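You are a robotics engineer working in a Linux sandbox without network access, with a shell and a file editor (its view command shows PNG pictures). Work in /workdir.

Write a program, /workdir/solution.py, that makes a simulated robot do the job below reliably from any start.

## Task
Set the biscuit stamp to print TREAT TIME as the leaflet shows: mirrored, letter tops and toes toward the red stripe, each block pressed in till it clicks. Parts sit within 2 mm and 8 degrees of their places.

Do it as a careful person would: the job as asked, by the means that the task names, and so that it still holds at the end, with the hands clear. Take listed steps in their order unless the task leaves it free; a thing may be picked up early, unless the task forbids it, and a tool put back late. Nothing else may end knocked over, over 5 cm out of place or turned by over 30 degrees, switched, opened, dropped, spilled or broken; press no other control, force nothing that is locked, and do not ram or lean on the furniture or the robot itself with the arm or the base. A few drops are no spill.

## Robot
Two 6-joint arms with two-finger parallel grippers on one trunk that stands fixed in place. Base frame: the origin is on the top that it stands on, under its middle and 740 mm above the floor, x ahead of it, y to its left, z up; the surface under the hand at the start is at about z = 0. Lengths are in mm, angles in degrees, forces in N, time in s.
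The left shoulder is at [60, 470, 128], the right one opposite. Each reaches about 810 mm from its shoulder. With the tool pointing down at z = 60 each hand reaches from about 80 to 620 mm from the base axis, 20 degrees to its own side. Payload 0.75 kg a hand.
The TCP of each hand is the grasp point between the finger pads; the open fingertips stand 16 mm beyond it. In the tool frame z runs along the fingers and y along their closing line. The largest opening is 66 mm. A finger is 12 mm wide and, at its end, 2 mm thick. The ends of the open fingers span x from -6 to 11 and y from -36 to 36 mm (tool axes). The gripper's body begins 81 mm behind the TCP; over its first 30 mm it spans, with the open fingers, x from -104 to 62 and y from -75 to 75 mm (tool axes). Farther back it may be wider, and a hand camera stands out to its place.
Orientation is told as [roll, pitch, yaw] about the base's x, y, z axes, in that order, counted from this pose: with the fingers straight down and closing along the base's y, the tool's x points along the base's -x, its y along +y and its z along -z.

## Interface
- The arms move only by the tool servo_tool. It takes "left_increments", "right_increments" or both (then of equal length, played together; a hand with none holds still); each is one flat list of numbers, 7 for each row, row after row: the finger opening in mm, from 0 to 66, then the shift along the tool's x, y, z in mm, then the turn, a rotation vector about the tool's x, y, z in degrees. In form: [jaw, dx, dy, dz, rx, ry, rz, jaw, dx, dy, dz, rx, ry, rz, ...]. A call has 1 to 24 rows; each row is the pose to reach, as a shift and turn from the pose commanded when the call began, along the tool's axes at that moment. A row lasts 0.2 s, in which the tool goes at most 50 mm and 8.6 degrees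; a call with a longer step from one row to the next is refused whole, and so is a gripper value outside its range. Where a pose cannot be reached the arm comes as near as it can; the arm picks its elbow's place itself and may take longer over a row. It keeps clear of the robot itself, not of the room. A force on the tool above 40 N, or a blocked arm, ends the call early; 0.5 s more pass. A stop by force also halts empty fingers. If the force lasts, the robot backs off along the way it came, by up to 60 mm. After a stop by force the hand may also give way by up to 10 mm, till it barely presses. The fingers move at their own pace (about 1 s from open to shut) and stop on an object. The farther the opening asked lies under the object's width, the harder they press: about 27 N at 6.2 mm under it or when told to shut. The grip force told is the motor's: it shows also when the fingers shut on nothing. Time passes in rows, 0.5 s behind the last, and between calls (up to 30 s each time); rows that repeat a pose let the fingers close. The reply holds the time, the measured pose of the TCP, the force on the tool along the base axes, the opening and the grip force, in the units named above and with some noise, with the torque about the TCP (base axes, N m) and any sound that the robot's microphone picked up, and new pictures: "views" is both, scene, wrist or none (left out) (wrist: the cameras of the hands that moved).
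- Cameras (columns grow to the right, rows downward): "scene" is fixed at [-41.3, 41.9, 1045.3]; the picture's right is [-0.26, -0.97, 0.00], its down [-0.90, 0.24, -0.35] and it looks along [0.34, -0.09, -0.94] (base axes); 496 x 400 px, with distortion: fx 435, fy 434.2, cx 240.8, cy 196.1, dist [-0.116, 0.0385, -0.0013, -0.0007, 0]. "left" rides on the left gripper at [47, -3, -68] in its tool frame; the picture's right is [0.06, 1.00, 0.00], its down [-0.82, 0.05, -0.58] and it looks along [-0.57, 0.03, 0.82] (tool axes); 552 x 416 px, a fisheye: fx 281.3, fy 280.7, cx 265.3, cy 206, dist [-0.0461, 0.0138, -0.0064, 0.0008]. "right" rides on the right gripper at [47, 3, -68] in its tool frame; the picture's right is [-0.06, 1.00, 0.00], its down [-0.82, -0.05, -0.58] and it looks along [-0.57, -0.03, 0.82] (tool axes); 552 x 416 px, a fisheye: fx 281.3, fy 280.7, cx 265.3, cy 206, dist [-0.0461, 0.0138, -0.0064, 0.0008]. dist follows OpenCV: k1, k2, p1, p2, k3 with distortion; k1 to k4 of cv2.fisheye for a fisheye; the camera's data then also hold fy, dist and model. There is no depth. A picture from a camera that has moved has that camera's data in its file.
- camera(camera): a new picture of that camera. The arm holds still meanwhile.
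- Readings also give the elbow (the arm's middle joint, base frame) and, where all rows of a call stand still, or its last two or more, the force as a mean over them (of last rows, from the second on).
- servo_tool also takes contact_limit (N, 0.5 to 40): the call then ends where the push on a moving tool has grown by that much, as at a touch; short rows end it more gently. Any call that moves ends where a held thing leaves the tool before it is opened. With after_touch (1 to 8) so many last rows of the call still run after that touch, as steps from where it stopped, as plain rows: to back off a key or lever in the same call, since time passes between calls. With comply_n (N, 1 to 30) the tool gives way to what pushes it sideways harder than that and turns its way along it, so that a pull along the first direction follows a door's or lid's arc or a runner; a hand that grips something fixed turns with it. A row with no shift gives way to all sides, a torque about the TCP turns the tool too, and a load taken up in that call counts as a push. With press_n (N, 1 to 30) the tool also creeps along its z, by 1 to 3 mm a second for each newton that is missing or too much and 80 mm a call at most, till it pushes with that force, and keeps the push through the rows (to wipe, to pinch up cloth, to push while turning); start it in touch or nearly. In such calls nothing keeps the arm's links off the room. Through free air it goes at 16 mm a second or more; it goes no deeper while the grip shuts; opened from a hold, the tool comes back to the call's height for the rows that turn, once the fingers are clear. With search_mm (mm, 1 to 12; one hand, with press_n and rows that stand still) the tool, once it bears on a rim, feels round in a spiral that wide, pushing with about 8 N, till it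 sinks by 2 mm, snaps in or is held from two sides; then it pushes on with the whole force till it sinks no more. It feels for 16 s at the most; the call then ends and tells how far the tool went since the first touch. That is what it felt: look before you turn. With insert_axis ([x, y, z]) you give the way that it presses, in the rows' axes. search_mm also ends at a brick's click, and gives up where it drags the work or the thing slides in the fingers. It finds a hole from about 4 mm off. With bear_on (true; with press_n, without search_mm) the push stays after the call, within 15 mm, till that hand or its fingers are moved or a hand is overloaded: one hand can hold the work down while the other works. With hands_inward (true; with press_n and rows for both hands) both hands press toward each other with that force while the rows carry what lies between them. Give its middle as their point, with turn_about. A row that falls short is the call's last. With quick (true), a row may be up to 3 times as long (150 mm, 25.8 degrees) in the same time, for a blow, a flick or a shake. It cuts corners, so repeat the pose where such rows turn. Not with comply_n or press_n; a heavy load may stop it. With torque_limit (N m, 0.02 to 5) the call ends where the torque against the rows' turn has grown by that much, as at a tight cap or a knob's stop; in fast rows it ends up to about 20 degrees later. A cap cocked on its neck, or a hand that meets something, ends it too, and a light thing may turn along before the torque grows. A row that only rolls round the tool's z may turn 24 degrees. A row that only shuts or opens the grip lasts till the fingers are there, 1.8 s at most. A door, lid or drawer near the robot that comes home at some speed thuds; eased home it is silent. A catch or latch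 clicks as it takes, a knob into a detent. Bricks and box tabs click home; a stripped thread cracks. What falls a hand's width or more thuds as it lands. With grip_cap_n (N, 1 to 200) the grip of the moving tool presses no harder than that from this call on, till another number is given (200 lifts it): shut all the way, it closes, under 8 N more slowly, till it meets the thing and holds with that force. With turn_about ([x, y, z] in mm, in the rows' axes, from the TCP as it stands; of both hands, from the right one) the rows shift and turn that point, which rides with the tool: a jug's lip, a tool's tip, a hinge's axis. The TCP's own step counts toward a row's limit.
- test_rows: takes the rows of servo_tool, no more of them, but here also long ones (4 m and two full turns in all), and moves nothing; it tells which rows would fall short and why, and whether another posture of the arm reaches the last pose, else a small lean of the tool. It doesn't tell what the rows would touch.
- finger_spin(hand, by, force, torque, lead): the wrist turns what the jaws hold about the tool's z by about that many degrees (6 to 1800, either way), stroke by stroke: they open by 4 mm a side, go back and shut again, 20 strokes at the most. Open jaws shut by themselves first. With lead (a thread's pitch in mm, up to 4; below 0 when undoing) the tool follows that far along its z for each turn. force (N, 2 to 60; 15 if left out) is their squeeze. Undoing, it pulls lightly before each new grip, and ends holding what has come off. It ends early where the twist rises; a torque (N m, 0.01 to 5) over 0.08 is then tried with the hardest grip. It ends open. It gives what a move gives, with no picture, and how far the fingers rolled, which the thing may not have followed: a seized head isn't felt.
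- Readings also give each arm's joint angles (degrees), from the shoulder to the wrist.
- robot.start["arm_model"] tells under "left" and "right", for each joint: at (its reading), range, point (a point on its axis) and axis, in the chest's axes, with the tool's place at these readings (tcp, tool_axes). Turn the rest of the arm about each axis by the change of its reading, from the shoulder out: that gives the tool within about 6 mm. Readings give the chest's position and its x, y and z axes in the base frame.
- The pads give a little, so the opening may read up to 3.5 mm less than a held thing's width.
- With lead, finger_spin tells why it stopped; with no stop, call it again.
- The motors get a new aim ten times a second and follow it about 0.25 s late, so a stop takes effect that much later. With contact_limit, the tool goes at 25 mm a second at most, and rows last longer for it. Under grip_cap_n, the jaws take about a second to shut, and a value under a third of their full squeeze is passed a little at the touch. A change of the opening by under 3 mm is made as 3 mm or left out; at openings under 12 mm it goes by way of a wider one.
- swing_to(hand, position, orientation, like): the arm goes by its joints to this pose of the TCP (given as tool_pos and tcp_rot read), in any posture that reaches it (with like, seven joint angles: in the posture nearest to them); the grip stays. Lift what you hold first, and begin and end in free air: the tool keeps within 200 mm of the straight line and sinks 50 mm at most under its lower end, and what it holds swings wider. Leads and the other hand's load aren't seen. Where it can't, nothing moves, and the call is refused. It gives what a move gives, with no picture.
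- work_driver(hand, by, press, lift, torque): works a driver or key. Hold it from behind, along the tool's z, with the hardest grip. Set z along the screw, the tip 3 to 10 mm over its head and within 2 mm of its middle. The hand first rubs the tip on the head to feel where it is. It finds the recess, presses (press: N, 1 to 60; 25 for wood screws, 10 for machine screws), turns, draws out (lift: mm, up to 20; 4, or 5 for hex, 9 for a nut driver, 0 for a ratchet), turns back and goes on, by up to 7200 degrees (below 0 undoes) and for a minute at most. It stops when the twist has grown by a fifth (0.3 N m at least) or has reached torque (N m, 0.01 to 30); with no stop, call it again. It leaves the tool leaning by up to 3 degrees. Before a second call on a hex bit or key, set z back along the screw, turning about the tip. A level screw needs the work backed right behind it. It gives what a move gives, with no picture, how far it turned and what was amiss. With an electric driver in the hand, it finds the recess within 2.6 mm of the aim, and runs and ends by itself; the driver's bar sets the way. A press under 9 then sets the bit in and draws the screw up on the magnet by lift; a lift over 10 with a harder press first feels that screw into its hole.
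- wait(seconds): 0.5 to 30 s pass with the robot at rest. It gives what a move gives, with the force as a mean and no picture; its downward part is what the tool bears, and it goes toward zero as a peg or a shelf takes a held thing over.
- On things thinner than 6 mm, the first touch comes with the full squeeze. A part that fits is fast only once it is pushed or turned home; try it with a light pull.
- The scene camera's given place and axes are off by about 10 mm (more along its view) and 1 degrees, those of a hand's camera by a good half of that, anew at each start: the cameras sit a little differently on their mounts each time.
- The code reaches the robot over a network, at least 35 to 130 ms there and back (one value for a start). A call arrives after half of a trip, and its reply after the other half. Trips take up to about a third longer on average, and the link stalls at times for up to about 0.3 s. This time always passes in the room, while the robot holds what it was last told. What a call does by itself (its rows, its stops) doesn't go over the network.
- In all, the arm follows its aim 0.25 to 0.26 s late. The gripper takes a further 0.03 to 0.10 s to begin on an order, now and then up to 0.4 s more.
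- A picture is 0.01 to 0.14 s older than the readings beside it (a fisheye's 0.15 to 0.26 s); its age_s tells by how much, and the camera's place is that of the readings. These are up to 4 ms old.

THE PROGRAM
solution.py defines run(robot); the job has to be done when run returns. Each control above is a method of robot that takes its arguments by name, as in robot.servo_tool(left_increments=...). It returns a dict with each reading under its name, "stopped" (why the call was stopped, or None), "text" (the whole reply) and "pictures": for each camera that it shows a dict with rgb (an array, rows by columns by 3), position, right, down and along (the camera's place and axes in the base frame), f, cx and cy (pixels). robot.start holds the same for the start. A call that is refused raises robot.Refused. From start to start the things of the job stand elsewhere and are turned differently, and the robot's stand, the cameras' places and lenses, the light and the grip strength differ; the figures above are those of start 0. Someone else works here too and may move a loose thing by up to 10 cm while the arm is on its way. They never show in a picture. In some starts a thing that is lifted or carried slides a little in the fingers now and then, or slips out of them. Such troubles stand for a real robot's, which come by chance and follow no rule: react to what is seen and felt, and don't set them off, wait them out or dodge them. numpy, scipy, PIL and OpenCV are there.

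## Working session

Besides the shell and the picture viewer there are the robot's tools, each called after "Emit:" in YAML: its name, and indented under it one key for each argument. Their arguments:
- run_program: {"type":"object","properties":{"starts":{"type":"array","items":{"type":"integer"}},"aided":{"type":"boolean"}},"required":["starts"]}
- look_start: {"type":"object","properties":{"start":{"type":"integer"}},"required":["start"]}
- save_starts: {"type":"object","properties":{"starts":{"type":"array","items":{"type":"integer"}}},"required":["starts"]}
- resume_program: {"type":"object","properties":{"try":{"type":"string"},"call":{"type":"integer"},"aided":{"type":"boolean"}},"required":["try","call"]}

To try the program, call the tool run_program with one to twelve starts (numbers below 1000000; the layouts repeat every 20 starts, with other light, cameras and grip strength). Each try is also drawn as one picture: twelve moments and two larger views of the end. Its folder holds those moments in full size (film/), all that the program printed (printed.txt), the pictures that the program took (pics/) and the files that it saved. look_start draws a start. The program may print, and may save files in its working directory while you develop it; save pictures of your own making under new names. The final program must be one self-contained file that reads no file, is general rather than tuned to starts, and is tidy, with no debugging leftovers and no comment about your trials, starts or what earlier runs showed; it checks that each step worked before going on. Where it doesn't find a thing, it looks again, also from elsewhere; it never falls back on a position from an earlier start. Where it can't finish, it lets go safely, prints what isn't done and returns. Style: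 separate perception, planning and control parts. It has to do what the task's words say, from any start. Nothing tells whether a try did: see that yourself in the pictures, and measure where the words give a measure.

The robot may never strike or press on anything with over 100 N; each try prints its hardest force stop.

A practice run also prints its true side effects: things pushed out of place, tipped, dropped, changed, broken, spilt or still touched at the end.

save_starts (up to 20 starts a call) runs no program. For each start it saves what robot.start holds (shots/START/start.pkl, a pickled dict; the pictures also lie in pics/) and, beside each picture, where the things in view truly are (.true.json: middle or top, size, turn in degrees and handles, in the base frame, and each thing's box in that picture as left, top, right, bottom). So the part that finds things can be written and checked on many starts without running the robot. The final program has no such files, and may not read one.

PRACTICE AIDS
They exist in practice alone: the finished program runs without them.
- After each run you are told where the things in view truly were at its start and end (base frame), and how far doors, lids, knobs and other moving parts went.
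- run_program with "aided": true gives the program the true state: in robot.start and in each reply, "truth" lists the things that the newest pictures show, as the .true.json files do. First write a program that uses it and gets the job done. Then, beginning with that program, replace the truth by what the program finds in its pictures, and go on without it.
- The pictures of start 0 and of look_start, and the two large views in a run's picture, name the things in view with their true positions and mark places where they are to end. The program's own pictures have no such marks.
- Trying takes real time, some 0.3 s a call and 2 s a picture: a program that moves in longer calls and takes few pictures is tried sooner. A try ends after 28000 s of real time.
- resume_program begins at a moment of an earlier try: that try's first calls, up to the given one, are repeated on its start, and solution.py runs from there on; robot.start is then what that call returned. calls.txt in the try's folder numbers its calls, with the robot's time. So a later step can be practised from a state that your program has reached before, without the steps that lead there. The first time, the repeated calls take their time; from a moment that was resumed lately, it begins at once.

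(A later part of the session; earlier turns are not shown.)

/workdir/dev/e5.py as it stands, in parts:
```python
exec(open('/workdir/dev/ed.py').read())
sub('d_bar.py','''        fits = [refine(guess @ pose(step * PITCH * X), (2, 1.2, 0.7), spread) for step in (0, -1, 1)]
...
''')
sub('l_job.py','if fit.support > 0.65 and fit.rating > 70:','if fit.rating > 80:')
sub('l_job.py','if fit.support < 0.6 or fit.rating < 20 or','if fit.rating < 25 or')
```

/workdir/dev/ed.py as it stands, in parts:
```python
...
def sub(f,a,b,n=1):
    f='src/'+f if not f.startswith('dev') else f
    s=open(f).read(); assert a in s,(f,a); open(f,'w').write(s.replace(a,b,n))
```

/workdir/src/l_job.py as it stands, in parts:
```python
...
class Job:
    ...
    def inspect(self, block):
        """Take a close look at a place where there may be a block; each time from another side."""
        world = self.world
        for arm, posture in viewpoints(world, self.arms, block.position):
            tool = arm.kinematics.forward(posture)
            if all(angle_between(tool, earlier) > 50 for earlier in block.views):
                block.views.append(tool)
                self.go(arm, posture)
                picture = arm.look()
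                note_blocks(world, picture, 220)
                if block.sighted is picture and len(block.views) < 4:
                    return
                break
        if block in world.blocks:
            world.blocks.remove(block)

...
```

```bash
cd /workdir && cat src/k_arm.py dev/trace.py dev/ed.py dev/sum.py b.sh
```

```text
# =============================================================================
# Control
# =============================================================================

class Trouble(Exception):
    """A step didn't work; the job looks again and goes on if it can."""


OPEN = 66.0
FRICTION_LAG = np.array([0.15, 0.65, 0.33, 0.12, 0.17, 0.12])     # degrees that each joint trails its aim
STIFFNESS = np.array([0.75, 4.6, 4.0, 0.17, 0.65, 0.18])          # N m for each degree that it is held back
SHOULDER = 1


def told_pose(reply, hand):
    roll, pitch, yaw = reply[hand + "_tcp_rot"]
    return pose(reply[hand + "_tool_pos"], turn(yaw * Z) @ turn(pitch * Y) @ turn(roll * X) @ FINGERS_DOWN)


class Arm:
    """One arm, moved in true base coordinates, with its joints' friction made up for."""

    def __init__(self, robot, hand):
        self.robot, self.hand = robot, hand
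        self.side = 1 if hand == "left" else -1
        self.kinematics = Kinematics(robot.start, hand)
        first = Picture(robot.start["pictures"][hand])
        self.told_mount = inverse(told_pose(robot.start, hand)) @ first.told
        self.calibration = Calibration(self.kinematics, self.told_mount)
        self.jaw = min(OPEN, robot.start[hand + "_opening"])
        self.clicked = self.popped = False
        self._read(robot.start)
        self.aim = self.joints.copy()

    # ---- readings ----

    def _read(self, reply):
        joints = np.array(reply[self.hand + "_joint angles"], float)[JOINTS]
        jacobian, gap = self.kinematics.linearise(joints, told_pose(reply, self.hand))
        weighted = jacobian.T / np.r_[[0.2] * 3, [0.06] * 3] ** 2
        self.joints = joints + np.linalg.solve(weighted @ jacobian + np.eye(6) / 0.035 ** 2, weighted @ gap)
        self.opening = reply[self.hand + "_opening"]
        self.force = np.array(reply[self.hand + "_force"], float)
        self.reply = reply
        heard = str(reply.get("heard"))
        self.clicked |= "snap" in heard or "click" in heard
        self.popped |= "pop" in heard

    @property
    def true_joints(self):
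        return self.joints + self.calibration.offsets

    @property
    def tool(self):
        return self.kinematics.forward(self.true_joints)

    def look(self):
        """A picture from the hand's camera, placed by the calibration, with the fingers masked."""
        self._send([self.aim], rest=0, views="wrist")
        picture = Picture(self.reply["pictures"][self.hand])
        picture.joints, picture.tool = self.joints, self.tool
        picture.frame = self.calibration.camera(self.joints)
        cover_fingers(picture, self.calibration.mount(), self.opening)
        return picture

    # ---- moves ----

    def _send(self, aims, rest=1, **options):
        """Go through these joint aims and stay at the last for some rows; returns whether nothing hindered it."""
        aims = np.vstack([sweep(self.kinematics, [self.aim, *aims], 48.0, 8.3)[1:]] + [aims[-1]] * rest)
        for part in np.array_split(aims, -(-len(aims) // 22)):
            base = inverse(self.kinematics.forward(self.aim))
            rows = [float(value) for tool in self.kinematics.forward(part) for value in (self.jaw, *untwist(base @ tool))]
            self._read(self.robot.servo_tool(**{self.hand + "_increments": rows}, **options))
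            trace("call", self, part, options)
            if self.reply["stopped"] or "out of reach" in self.reply["text"]:
                self.aim = self.joints.copy()
                return False
            self.aim = part[-1]
        return True

    def follow(self, path, jaw=None, touching=False):
        """Go through true joint angles, one a row; returns whether the end was reached unhindered."""
        if jaw is not None:
            self.jaw = jaw
        last, ways, aims = self.joints, np.zeros(6, int), []
        turned = self.joints.copy()
        for joints in np.array(path) - self.calibration.offsets:
            change = np.where(np.abs(joints - last) > 0.04, np.sign(joints - last), 0).astype(int)
            turned = np.where((change != 0) & (change != ways), last, turned)
            ways = np.where(change != 0, change, ways)
            last = np.where(change != 0, joints, last)
            aims.append(joints + ways * FRICTION_LAG)
        if not self._send(aims):
            return False
        if not touching:
            ways = np.where(np.abs(self.joints - turned) > 0.1, np.sign(self.joints - turned), ways)
            drift = (self.aim - self.joints - ways * FRICTION_LAG) * (ways != 0)
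            self.aim = self.aim - drift * (0.9 if len(path) > 3 else 0.55)
        return True

    def _posture(self, target):
        """The joint angles for a pose that is near."""
        goal = self.kinematics.posture(target)
        goal[5] = self.joints[5] + wrap(goal[5] - self.joints[5])
        if self.kinematics.room(goal) < -3:
            raise Trouble(f"the {self.hand} arm can't reach there")
        return goal + np.linalg.solve(*self.kinematics.linearise(goal, target))

    def line(self, target, step=12.0, touching=False):
        """Go straight to a pose that is near."""
        return self.follow(sweep(self.kinematics, [self.true_joints, self._posture(target)], step)[1:], touching=touching)

    def settle(self, target, within, tries):
        """Close in on a pose that is near.  A joint moves by jerks, so as few of them are used as will do."""
        weights = 1 / np.array([0.7 * within, 0.7 * within, 1.0, 0.8, 0.8, 0.8])
        for _ in range(tries):
            jacobian, gap = self.kinematics.linearise(self.true_joints, target)
            if np.linalg.norm(gap[:2]) < within and abs(gap[2]) < 1.5 and np.abs(gap[3:]).max() < 1.2:
                return
            slope, miss = jacobian * weights[:, None], gap * weights
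            steps = [np.linalg.lstsq(slope * used, miss, rcond=None)[0] * used for used in itertools.product((0, 1), repeat=6)]
            step = min(steps, key=lambda step: ((miss - slope @ step) ** 2).sum() + ((0.06 * slope[:, step != 0]) ** 2).sum())
            if not self.follow([self.true_joints + step]):
                return

    def dip(self, through, above, below):
        """Go down through a pose by the shoulder alone: the other joints keep still, and so the way is true."""
        posture = self._posture(through)
        per_mm = np.eye(6)[SHOULDER] / self.kinematics.linearise(posture, through)[0][2, SHOULDER]
        start = self.kinematics.forward(posture + above * per_mm)
        if not self.line(start, 5):
            return False
        self.settle(start, 0.5, 4)
        trace("at", self, start)
        depth = self.tool[2, 3] - through[2, 3] + below
        return self.follow(self.true_joints - np.linspace(0, depth, 4)[1:, None] * per_mm, touching=True)

    def grip(self, jaw):
        """Open or shut the jaws with the arm at rest."""
        self.jaw = jaw
        self._send([self.joints], rest=2)

    def push(self, force, **options):
        """Bear straight down on what the tool touches: the soft joints turn their aims' lead into that force."""
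        jacobian, _ = self.kinematics.linearise(self.true_joints, self.tool)
        lead = -force * np.degrees(jacobian[2]) / 1000 / STIFFNESS
        aim = self.joints + lead + np.sign(lead) * (np.abs(lead) > 0.2) * FRICTION_LAG
        return self._send(np.linspace(self.aim, aim, 4)[1:], **options)

    def relax(self):
        """Stop pushing."""
        self._send(np.linspace(self.aim, self.joints, 3)[1:])


import pickle as _pk, time as _tm, os as _os
_S=dict(t=0,n=0,cpu=_tm.process_time())
def lp(*a):
    with open('out.txt','a') as f: print(f"{_S['t']:.0f}",*[np.round(x,2) if isinstance(x,(np.ndarray,float,np.floating)) else x for x in a],file=f)
def dump(tag,obj):
    with open('trace.pkl','ab') as f: _pk.dump((tag,obj),f)
def _shot(tag,p,frame,text):
    _os.makedirs('dbg',exist_ok=True); r=70; s=2
    fr=inverse(p.frame)@frame; c=np.clip(np.rint(p.project(fr[:3,3])).astype(int),0,p.size-1)
    im=cv2.copyMakeBorder(np.clip(p.rgb[...,::-1],0,255).astype(np.uint8),r,r,r,r,0)[c[1]:c[1]+2*r,c[0]:c[0]+2*r]
    im=cv2.resize(im,None,fx=s,fy=s,interpolation=cv2.INTER_CUBIC); ol,cr=BLOCK_EDGES.seen_from(fr); px=p.project(carry(fr,BLOCK_EDGES.points))
    for m,col in((ol,(0,255,0)),(cr,(255,0,0))):
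        for u in px[m]: cv2.circle(im,tuple(int(v) for v in np.rint(((u-c+r+.5)*s-.5)*8)),5,col,-1,cv2.LINE_AA,3)
    cv2.putText(im,f"{_S['t']:.0f} {tag} {text}",(2,12),0,.42,(0,255,255)); _S['k']=_S.get('k',0)+1
    cv2.imwrite(f"dbg/{_S['k']:04d}_{tag}.jpg",im)
def _pack(o):
    return {k:v for k,v in o.__dict__.items() if k!='sighted'}
def trace(kind,*a):
    if kind=='call':
        arm,aims,opt=a; _S['t']=arm.reply['t']
        r={k:v for k,v in arm.reply.items() if k not in('pictures','truth')}
        dump('call',dict(hand=arm.hand,aims=np.array(aims),opt=opt,reply=r,joints=arm.joints,cal=arm.calibration.values,mount=arm.calibration.seen_mount,pics=list(arm.reply.get('pictures',{}))))
        if r['stopped'] or r.get('heard'): lp('   !',r['stopped'],r.get('heard'),r.get(f'the {arm.hand} tool went since the first touch',''))
    elif kind=='start': dump('start',{k:v if k!='pictures' else {h:dict(d,rgb=np.zeros((4,4,3))) for h,d in v.items()} for k,v in a[0].items()})
    elif kind=='state':
        j=a[0]; w=j.world
        if _S['t']>2200 or _S.get('tr',0)>12 or _os.path.exists('/workdir/STOP'): raise Trouble('dev abort')
        arms=[dict({k:v for k,v in m.__dict__.items() if k not in('robot','reply','kinematics','calibration')},cal=(m.calibration.values,m.calibration.seen_mount)) for m in j.arms]
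        dump('state',dict(t=_S['t'],arms=arms,world={k:v for k,v in w.__dict__.items() if k!='blocks'},blocks=[_pack(b) for b in w.blocks],held=j.held and _pack(j.held),
            grasp=j.grasp and (j.arms.index(j.grasp.arm),j.grasp.hold,j.grasp.width,j.grasp.tight),unparked=[j.arms.index(m) for m in j.unparked],rest={k:v for k,v in j.__dict__.items() if k not in('robot','arms','world','held','grasp','unparked')}))
        lp('--',len(w.filled),'set',sum(b.sure for b in w.blocks),'sure',sum(not b.sure for b in w.blocks),'unsure','held' if j.held else '','cpu',round(_tm.process_time()-_S['cpu']))
    elif kind=='glyph':
        p,b,found=a; e=unit((inverse(b.frame)@p.frame)[:3,3])
        if e[2]>.55: lp('  glyph',found,[(round(float(x),2),n,int(t)) for x,n,t in getattr(read_glyph,'matches',[])[:2]],'e',e[2])
    elif kind=='identify':
        p,f,spot=a; lp('  identify',spot[:2],rest_of(f.frame),f.frame[:3,3],f.rating,'whole',shows_whole(p,f.frame[:3,3])); _shot('id',p,f.frame,f'{rest_of(f.frame)} {f.rating:.2f}')
    elif kind=='refit':
        p,f,fr=a; lp('  refit',f.frame[:3,3],'moved',f.frame[:3,3]-fr[:3,3],angle_between(f.frame,fr),'rating',f.rating,f.support); _shot('refit',p,f.frame,f'{f.rating:.2f} {f.support:.2f}')
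    elif kind=='held':
        p,f,h=a; lp('  held',f.frame[:3,3],'moved',f.frame[:3,3]-h[:3,3],turn_vector(f.frame[:3,:3]@h[:3,:3].T),'rating',f.rating,f.support); _shot('held',p,p.tool@f.frame,f'{f.rating:.2f} {f.support:.2f}')
    elif kind=='bar':
        p,f,b=a; lp('  bar',untwist(inverse(b)@p.frame@f.frame),f.support,f.count,'marks',getattr(f,'marks',0),'rating',round(f.rating))
    elif kind=='seat':
        p,fr,i,found,cl=a; lp('SEAT',i,ROW[i],found,[(round(float(x),2),n,int(t)) for x,n,t in getattr(read_glyph,'matches',[])[:2]],'clicked',cl); _shot('seat',p,fr,f'{i} {found} {cl}')
    elif kind=='at':
        m,T=a; lp('  at',m.tool[:3,3]-T[:3,3],angle_between(m.tool,T),'F',m.force,'op',m.opening,m.reply[m.hand+'_grasp_force'])
    elif kind=='dip':
        m,T=a; lp('  dip',(inverse(T)@m.tool)[:3,3]*[1,1,-1],'F',m.force,'clicked',m.clicked)
    elif kind=='mark':
        if a[0] is not None and a[1] is not None: lp('  mark',a[0]-a[1])
    elif kind=='plan':
        b,g=a; T=g.tool(b.frame); lp('PLAN',g.arm.hand,rest_of(b.frame),b.glyph,b.position,'width',g.width,'lean',round(np.degrees(np.arcsin(T[2,0]))),'yaw',round(heading(T[:3,1])-90),'att',b.attempts)
    elif kind=='setdown':
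        s=a[0]; lp(' SETDOWN',rest_of(s.frame),s.frame[:3,3],'lean',round(np.degrees(np.arcsin(s.tool[2,0]))),'yaw',round(heading(s.tool[:3,1])-90),'onward',s.onward,'cost',s.cost)
    else: lp(kind,*a); _S['tr']=_S.get('tr',0)+(kind=='TROUBLE')
np.set_printoptions(precision=2,suppress=True,linewidth=170)
def restore(robot,run,t):
    L=[]
    with open(f'/workdir/runs/{run}/trace.pkl','rb') as f:
        while True:
            try: L.append(_pk.load(f))
            except EOFError: break
    d=min((o for k,o in L if k=='state'),key=lambda o:abs(o['t']-t))
    class R: start=[o for k,o in L if k=='start'][0]
    dump('start',R.start)
    j=Job(R); j.robot=robot
    def blk(b):
        o=Block(b['frame']); o.__dict__.update(b); return o
    for m,s in zip(j.arms,d['arms']):
        m.calibration.values,m.calibration.seen_mount=s.pop('cal'); m.__dict__.update(s); m.robot=robot
    j.world.__dict__.update(d['world']); j.world.blocks=[blk(b) for b in d['blocks']]; j.held=d['held'] and blk(d['held'])
    j.grasp=d['grasp'] and Grasp(j.arms[d['grasp'][0]],*d['grasp'][1:]); j.unparked=[j.arms[i] for i in d['unparked']]; j.__dict__.update(d['rest']); _S['t']=d['t']
    return j
import os; os.chdir('/workdir')
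def sub(f,a,b,n=1):
    f='src/'+f if not f.startswith('dev') else f
    s=open(f).read(); assert a in s,(f,a); open(f,'w').write(s.replace(a,b,n))
import sys,re,numpy as np
for run in sys.argv[1:]:
    L=open(f'/workdir/runs/{run}/out.txt',errors='ignore').read().splitlines()
    print('==',run,L[-1][:60]); cur=''
    for l in L:
        if '  dip' in l: v=re.search(r'\[(.*?)\]',l).group(1).split(); cur+=f' {float(v[2]):.0f}({float(v[0]):+.1f},{float(v[1]):+.1f})'
        elif ' pushed' in l: cur+=' P'+l.split()[2]
        elif 'SEAT' in l: w=l.split(); print(' ',w[0],w[2],w[3],cur,'OK' if 'False) [' in l and l.endswith('True') else l[l.index('SEAT'):]); cur=''
        elif 'TROUBLE' in l or ('   ! ' in l and 'snap' not in l): print(' ',cur,l[:150]); cur=''
#!/bin/bash
# dev build: sources + trace + extra files
cd /workdir; cat src/*.py dev/trace.py "$@" > solution.py; python -m py_compile solution.py
```

```bash
cd /workdir && python - <<'E'
exec(open('/workdir/dev/ed.py').read())
sub('l_job.py',"""                if block.sighted is picture and len(block.views) < 4:
                    return""","""                if block.sure or block.sighted is picture and len(block.views) < 4:
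                    return""")
E
python dev/calls.py 017_start4 185 204; grep -n "" runs/017_start4/out.txt | awk -F'[: ]' '$2>=180 && $2<=206'; cat dev/calls.py
```

```text
187.4 r 10 aim [ 176.5 -169.9   96.3] is [ 180.1 -167.4   99.1] trail [ 0.  -0.2  1.   0.6 -0.4 -0.3] F [ 1.8  4.6 -0.7] op 66.0 {}  
188.2 r 1 aim [ 178.4 -168.   100.8] is [ 180.  -167.4   99.1] trail [ 0.1 -0.6  0.4  0.1 -0.2 -0.1] F [ 2.4  3.5 -0.6] op 66.0 {'views': 'wrist'}  
192.1 r 12 aim [ 261.3 -323.8  193.6] is [ 262.7 -323.4  191.4] trail [ 0.2 -0.4 -0.1 -0.2  0.3  0.8] F [3.6 2.1 0.6] op 66.0 {}  
194.9 r 11 aim [ 227.4 -452.4  250.2] is [ 227.4 -452.1  250.6] trail [ 0.5  0.2 -0.1 -0.5  0.2  0.6] F [2.3 1.4 1.2] op 66.0 {}  
197.3 l 9 aim [ 95.3 323.3  85.9] is [ 99.  320.9  86.7] trail [ 0.5 -0.5  0.6  0.4  0.   0.3] F [ 0.9 -0.2  2.9] op 66.0 {}  
198.1 l 1 aim [ 97.4 322.6  83.9] is [ 98.8 321.4  86.4] trail [ 0.2  0.5  0.3  0.1 -0.1  0.1] F [ 0.9 -0.8  2.9] op 66.0 {'views': 'wrist'}  
199.8 l 4 aim [160.9 370.7  89.5] is [153.8 362.9  90.1] trail [-2.8  0.1  0.1 -1.1  0.1 -2.5] F [ 2.1 -3.4 -0.3] op 66.0 {}  
202.6 l 8 aim [229.1 451.3 253.6] is [227.9 454.  250.8] trail [ 0.7 -0.2 -0.4  0.1 -0.2  1. ] F [-0.7 -0.1 -4.6] op 66.0 {}  
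68:184   identify [ 418.51 -127.9 ] flat [ 416.   -131.83   20.08] 0.87 whole True
69:184   identify [423.51 -82.9 ] flat [424.16 -84.93  20.43] 0.95 whole True
70:184 -- 0 set 8 sure 3 unsure  cpu 21
71:188   identify [ 107.44 -251.54] flat [ 119.23 -241.8    20.54] -0.27 whole False
72:188   identify [ 164.94 -169.04] flat [ 163.95 -171.77   20.88] 0.93 whole True
73:188 -- 0 set 8 sure 2 unsure  cpu 22
74:198   identify [220.   272.57] flat [245.98 267.19   8.26] -0.15 whole False
75:198   identify [132.5  365.07] flat [136.74 369.42   8.49] -0.89 whole True
76:198 -- 0 set 8 sure 1 unsure  cpu 23
77:200 TROUBLE the left arm was stopped on its way
78:200 -- 0 set 8 sure 1 unsure  cpu 23
79:200 -- 0 set 8 sure 0 unsure  cpu 23
80:200 PLAN right flat None [ 349.2  -103.09   22.66] width 24.0 lean -40 yaw -267 att 0
exec(open('/workdir/dev/ld.py').read())
run,t0,t1=sys.argv[1],float(sys.argv[2]),float(sys.argv[3])
L=load_trace(run); st=[d for t,d in L if t=='start'][0]; K={h:Kinematics(st,h) for h in('left','right')}
for t,d in L:
    if t=='call' and t0<=d['reply']['t']<=t1:
        h=d['hand'];r=d['reply'];k=K[h]
        print(r['t'],h[0],len(d['aims']),'aim',k.forward(d['aims'][-1]+d['cal'][:6])[:3,3].round(1),'is',k.forward(d['joints']+d['cal'][:6])[:3,3].round(1),'trail',(d['aims'][-1]-d['joints']).round(1),'F',np.array(r[h+'_force']),'op',r[h+'_opening'],{a:b for a,b in d['opt'].items() if a!='insert_axis'},r.get('heard') or '',(r['stopped'] or '')[16:70])
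```

```bash
cd /workdir && awk '$1>=685 && $1<=790' runs/017_start2/out.txt; python dev/sum.py 017_start0 017_start1 017_start2 017_start4
```

```text
687   at [-0.54  0.9  -1.61] 0.64 F [ 4.  14.7 -0.9] op 22.8 33.9
688   dip [-1.12 -0.03 13.11] F [1.2 3.  3. ] clicked False
694   at [-0.66 -0.93  0.56] 0.49 F [-1.6 -7.  -1.1] op 22.8 33.5
695   dip [ 0.42  0.48 14.43] F [-0.3 -1.1  1.1] clicked False
698   at [ 0.24  0.03 -0.36] 0.14 F [ 0.7  1.2 -0.7] op 22.8 33.1
699   dip [-1.42 -0.67 14.24] F [-2.  -5.4  0.8] clicked False
703   at [-0.06 -0.01 -0.21] 0.23 F [3.  8.8 0.8] op 22.8 33.1
704   dip [-0.49  0.47 13.19] F [-1.2 -3.9  2. ] clicked False
709   at [ 0.19  0.09 -0.89] 0.14 F [ 0.7  3.5 -0.5] op 22.8 32.9
710   dip [-0.72 -0.59 15.73] F [-1.7 -7.4 -0.7] clicked False
714   at [ 0.29 -0.2   1.06] 0.07 F [-1.5 -3.8 -1.2] op 22.8 32.6
716   dip [-0.04  0.21 14.61] F [-2.5 -8.7 -0.8] clicked False
719   at [0.35 0.08 0.77] 0.05 F [ 3.   9.3 -0.2] op 22.8 33.1
720   dip [ 1.05  0.25 14.49] F [-3.9 -9.8 -1.5] clicked False
721   at [-0.08 -0.13  0.41] 0.06 F [ 4.3 10.6 -0.7] op 22.8 33.4
723   dip [ 1.56 -0.11 16.  ] F [ -2.8 -11.1   0.3] clicked False
726   at [0.26 0.31 1.  ] 0.37 F [0.6 2.3 2. ] op 22.8 32.9
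727   dip [-4.15  0.35  8.92] F [ -3.5 -11.3  -0.8] clicked False
729   at [-0.09 -0.06 -0.13] 0.29 F [-0.7 -3.  -4.1] op 22.8 32.8
731   dip [-3.95  0.16  7.44] F [ -4.  -13.2   7.2] clicked False
731 TROUBLE the block didn't go into its pocket
733 -- 6 set 3 sure 1 unsure held cpu 56
734   mark [0. 0.]
734   glyph ('T', False) [(0.98, 'T', 0), (0.8, 'I', 0)] e 0.86
736   mark [-0. -0.]
736   glyph ('T', False) [(0.98, 'T', 0), (0.79, 'I', 0)] e 0.86
736   bar [ 0.09 -0.2  -0.07  0.14 -0.05 -0.  ] 0.99 70 marks (2, 0) rating 93
740   at [-0.04 -0.3   0.73] 0.33 F [ -3.6 -12.8  -1.4] op 22.8 32.5
742   dip [-0.56  0.12 11.73] F [-0.3  0.   1.8] clicked False
745   at [ 0.06  0.35 -0.89] 0.3 F [ 3.2 10.4 -0.8] op 22.8 33.1
746   dip [0.64 0.07 4.12] F [ 0.1 -3.3  1. ] clicked False
752   at [ 0.52 -0.22 -0.18] 0.25 F [ 2.5  8.1 -1.4] op 22.8 33.1
753   dip [-1.24 -0.31  7.27] F [-0.8 -1.9  5.2] clicked False
755   at [ 0.06 -0.12  1.32] 0.31 F [ 3.   8.3 -2.4] op 22.8 33.3
757   dip [ 0.37 -0.    4.25] F [-2.9 -9.2 -1.1] clicked False
758   at [0.33 0.09 1.1 ] 0.15 F [ 2.   4.8 -3.6] op 22.8 32.6
759   dip [-0.72 -0.03  6.75] F [ -2.8 -10.2   2.3] clicked False
764   at [0.13 0.53 2.71] 0.56 F [ 2.6 10.7 -1.1] op 22.8 33.1
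766   dip [-0.57  0.69  6.5 ] F [ -3.3 -10.7   2.6] clicked False
768   at [ 0.44 -0.22 -0.79] 0.23 F [-1.2 -5.5 -2.3] op 22.8 33.2
769   dip [-0.37 -0.88  6.28] F [ -4.4 -10.7   2.3] clicked False
770   at [0.13 0.13 1.07] 0.22 F [ 4.1 14.  -0.4] op 22.8 32.8
772   dip [-0.1   0.31  6.18] F [-2.6 -8.2  2.2] clicked False
777   at [-0.    0.03  1.87] 0.4 F [-2.8 -6.5 -0.1] op 22.8 33.6
778   dip [ 0.07 -0.41  2.33] F [ -4.3 -11.3  -1.7] clicked False
780    ! None snap 
780 pushed 14 [ 1.5  6.  16.8] [229.1   61.98  63.83] True
785   bar [-0.63  0.22 -0.32  0.3   0.03 -0.01] 0.93 99 marks (4, 0) rating 140
785 SEAT 4 T ('T', False) [(0.98, 'T', 0), (0.8, 'I', 0)] clicked True
785 -- 7 set 3 sure 1 unsure  cpu 57
788   identify [399.35 -18.95] flat [399.66 -24.44  20.53] 0.95 whole True
788 -- 7 set 3 sure 0 unsure  cpu 57
788 PLAN left flat None [162.32 174.14  21.47] width 24.0 lean 0 yaw -42 att 0
== 017_start0 1098 -- 9 set 0 sure 0 unsure  cpu 76
  208 1 E  2(+0.2,-0.0) P14 P22 OK
  262 8 E  0(-0.5,-0.1) P14 OK
  333 2 M  16(-0.1,+0.6) 16(-0.7,-0.2) 10(-0.4,-0.1) 5(+1.6,+0.6) 1(+0.3,+0.1) P14 OK
  444 9 R  11(+1.2,+0.7) 2(+0.2,+0.3) P14 OK
  509 4 T  2(-0.2,-0.2) P14 OK
  582 7 A  10(-0.5,-0.2) 2(+0.5,+0.6) P14 OK
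  657 0 paw  11(+0.1,-0.0) 2(+0.1,-0.5) P14 OK
  736 3 I  12(-0.8,+0.1) 2(-0.3,+0.2) P14 P22 OK
  852 11 paw  6(-0.2,-0.2) 6(+0.2,+0.4) 2(+0.8,+0.1) P14 OK
== 017_start1 1252 -- 12 set 0 sure 0 unsure  cpu 94
  213 4 T  2(+0.4,-0.4) P14 P22 OK
  269 8 E  2(-0.2,-0.2) P14 OK
  360 9 R  10(+0.3,+0.1) 1(+0.1,+0.0) P14 P22 OK
  437 2 M  1(-0.3,-0.4) P14 P22 OK
  530 3 I  13(-0.6,-1.4) 12(+0.6,-0.0) 4(+0.6,+0.1) 3(+0.3,-0.6) P14 P22 OK
  617 5 bone  10(+0.6,+0.6) 2(-0.2,+0.1) P14 P22 OK
  758 11 paw  2(+0.3,-0.1) P14 OK
  851 0 paw  1(-0.2,-0.2) P14 OK
  955 6 T  10(-1.7,-0.1) 3(+0.5,-0.6) P14 OK
  1053 10 T  10(-0.1,-0.6) 2(+0.1,-0.1) P14 P22 OK
  1122 7 A  15(-1.1,-0.1) 15(-1.1,-0.8) 11(+0.1,-0.2) 2(+0.5,+0.4) P14 OK
  1252 1 E  11(-0.3,+0.7) 5(+0.6,-0.4) 2(+0.1,-0.0) P14 P22 OK
== 017_start2 1211 -- 12 set 0 sure 0 unsure  cpu 79
  231 8 E  2(-0.3,-0.5) P14 OK
  284 1 E  0(-0.2,-0.7) P14 P22 OK
  371 5 bone  7(-0.6,-0.2) 2(+1.0,+0.6) P14 OK
  435 7 A  11(+0.5,+0.4) 3(-0.1,-0.3) P14 P22 OK
  505 2 M  9(+0.1,+0.2) 1(-0.2,+0.3) P14 OK
  607 10 T  6(-0.5,-0.2) 2(+0.4,-0.1) P14 P22 OK
   13(-1.1,-0.0) 14(+0.4,+0.5) 14(-1.4,-0.7) 13(-0.5,+0.5) 16(-0.7,-0.6) 15(-0.0,+0.2) 14(+1.1,+0.2) 16(+1.6,-0.1) 9(-4.2,+0.3) 7(-4.0,+0.2) 731 TROUBLE the block didn't go into its pocket
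  785 4 T  12(-0.6,+0.1) 4(+0.6,+0.1) 7(-1.2,-0.3) 4(+0.4,-0.0) 7(-0.7,-0.0) 6(-0.6,+0.7) 6(-0.4,-0.9) 6(-0.1,+0.3) 2(+0.1,-0.4) P14 OK
  867 6 T  10(-0.4,+0.3) 1(+0.1,+0.6) P14 P22 OK
  953 3 I  15(-1.1,+0.1) 10(+0.4,+0.1) 1(+0.4,-0.5) P14 OK
  1008 9 R  10(+1.1,-0.7) 2(+0.2,-0.4) P14 P22 OK
  1127 0 paw  10(+1.8,-0.1) 1(-0.0,-0.3) P14 P22 OK
  1211 11 paw  11(-0.5,+0.5) 1(+0.1,-0.2) P14 OK
== 017_start4 1266 -- 12 set 0 sure 0 unsure  cpu 96
   200 TROUBLE the left arm was stopped on its way
  259 9 R  2(-0.6,-0.7) P14 P22 P30 OK
  311 11 paw  2(+0.2,-0.5) P14 OK
  367 3 I  2(+0.3,-0.1) P14 P22 OK
  434 8 E  10(+0.2,+0.6) 6(+2.0,-0.2) 1(+0.1,-0.2) P14 P22 OK
  498 0 paw  7(-0.9,-0.3) 2(-0.3,+0.1) P14 P22 OK
  609 4 T  10(-0.9,+0.4) 5(+0.1,+0.3) 3(-0.0,-0.1) 6(-0.7,-0.6) 2(+0.2,-0.1) P14 OK
  695 1 E  13(-0.8,-0.3) 14(-0.6,+0.9) 12(+0.7,-0.9) 1(+1.0,-0.8) P14 P22 OK
  841 5 bone  11(+1.3,+0.4) 1(-0.3,-0.5) P14 OK
  904 6 T  10(-2.1,-0.4) 1(+0.9,+0.1) P14 P22 OK
  990 7 A  8(-0.4,-0.6) 1(+0.3,-0.4) P14 OK
  1063 10 T  10(-0.1,+0.3) 1(+0.0,+0.6) P14 P22 OK
  1266 2 M  14(+0.9,-0.9) 12(+0.9,+0.8) 3(+0.4,+0.1) 5(-0.8,-0.5) 6(+0.0,+2.2) 5(+0.2,+0.5) 1(-1.2,+0.3) P14 OK
```

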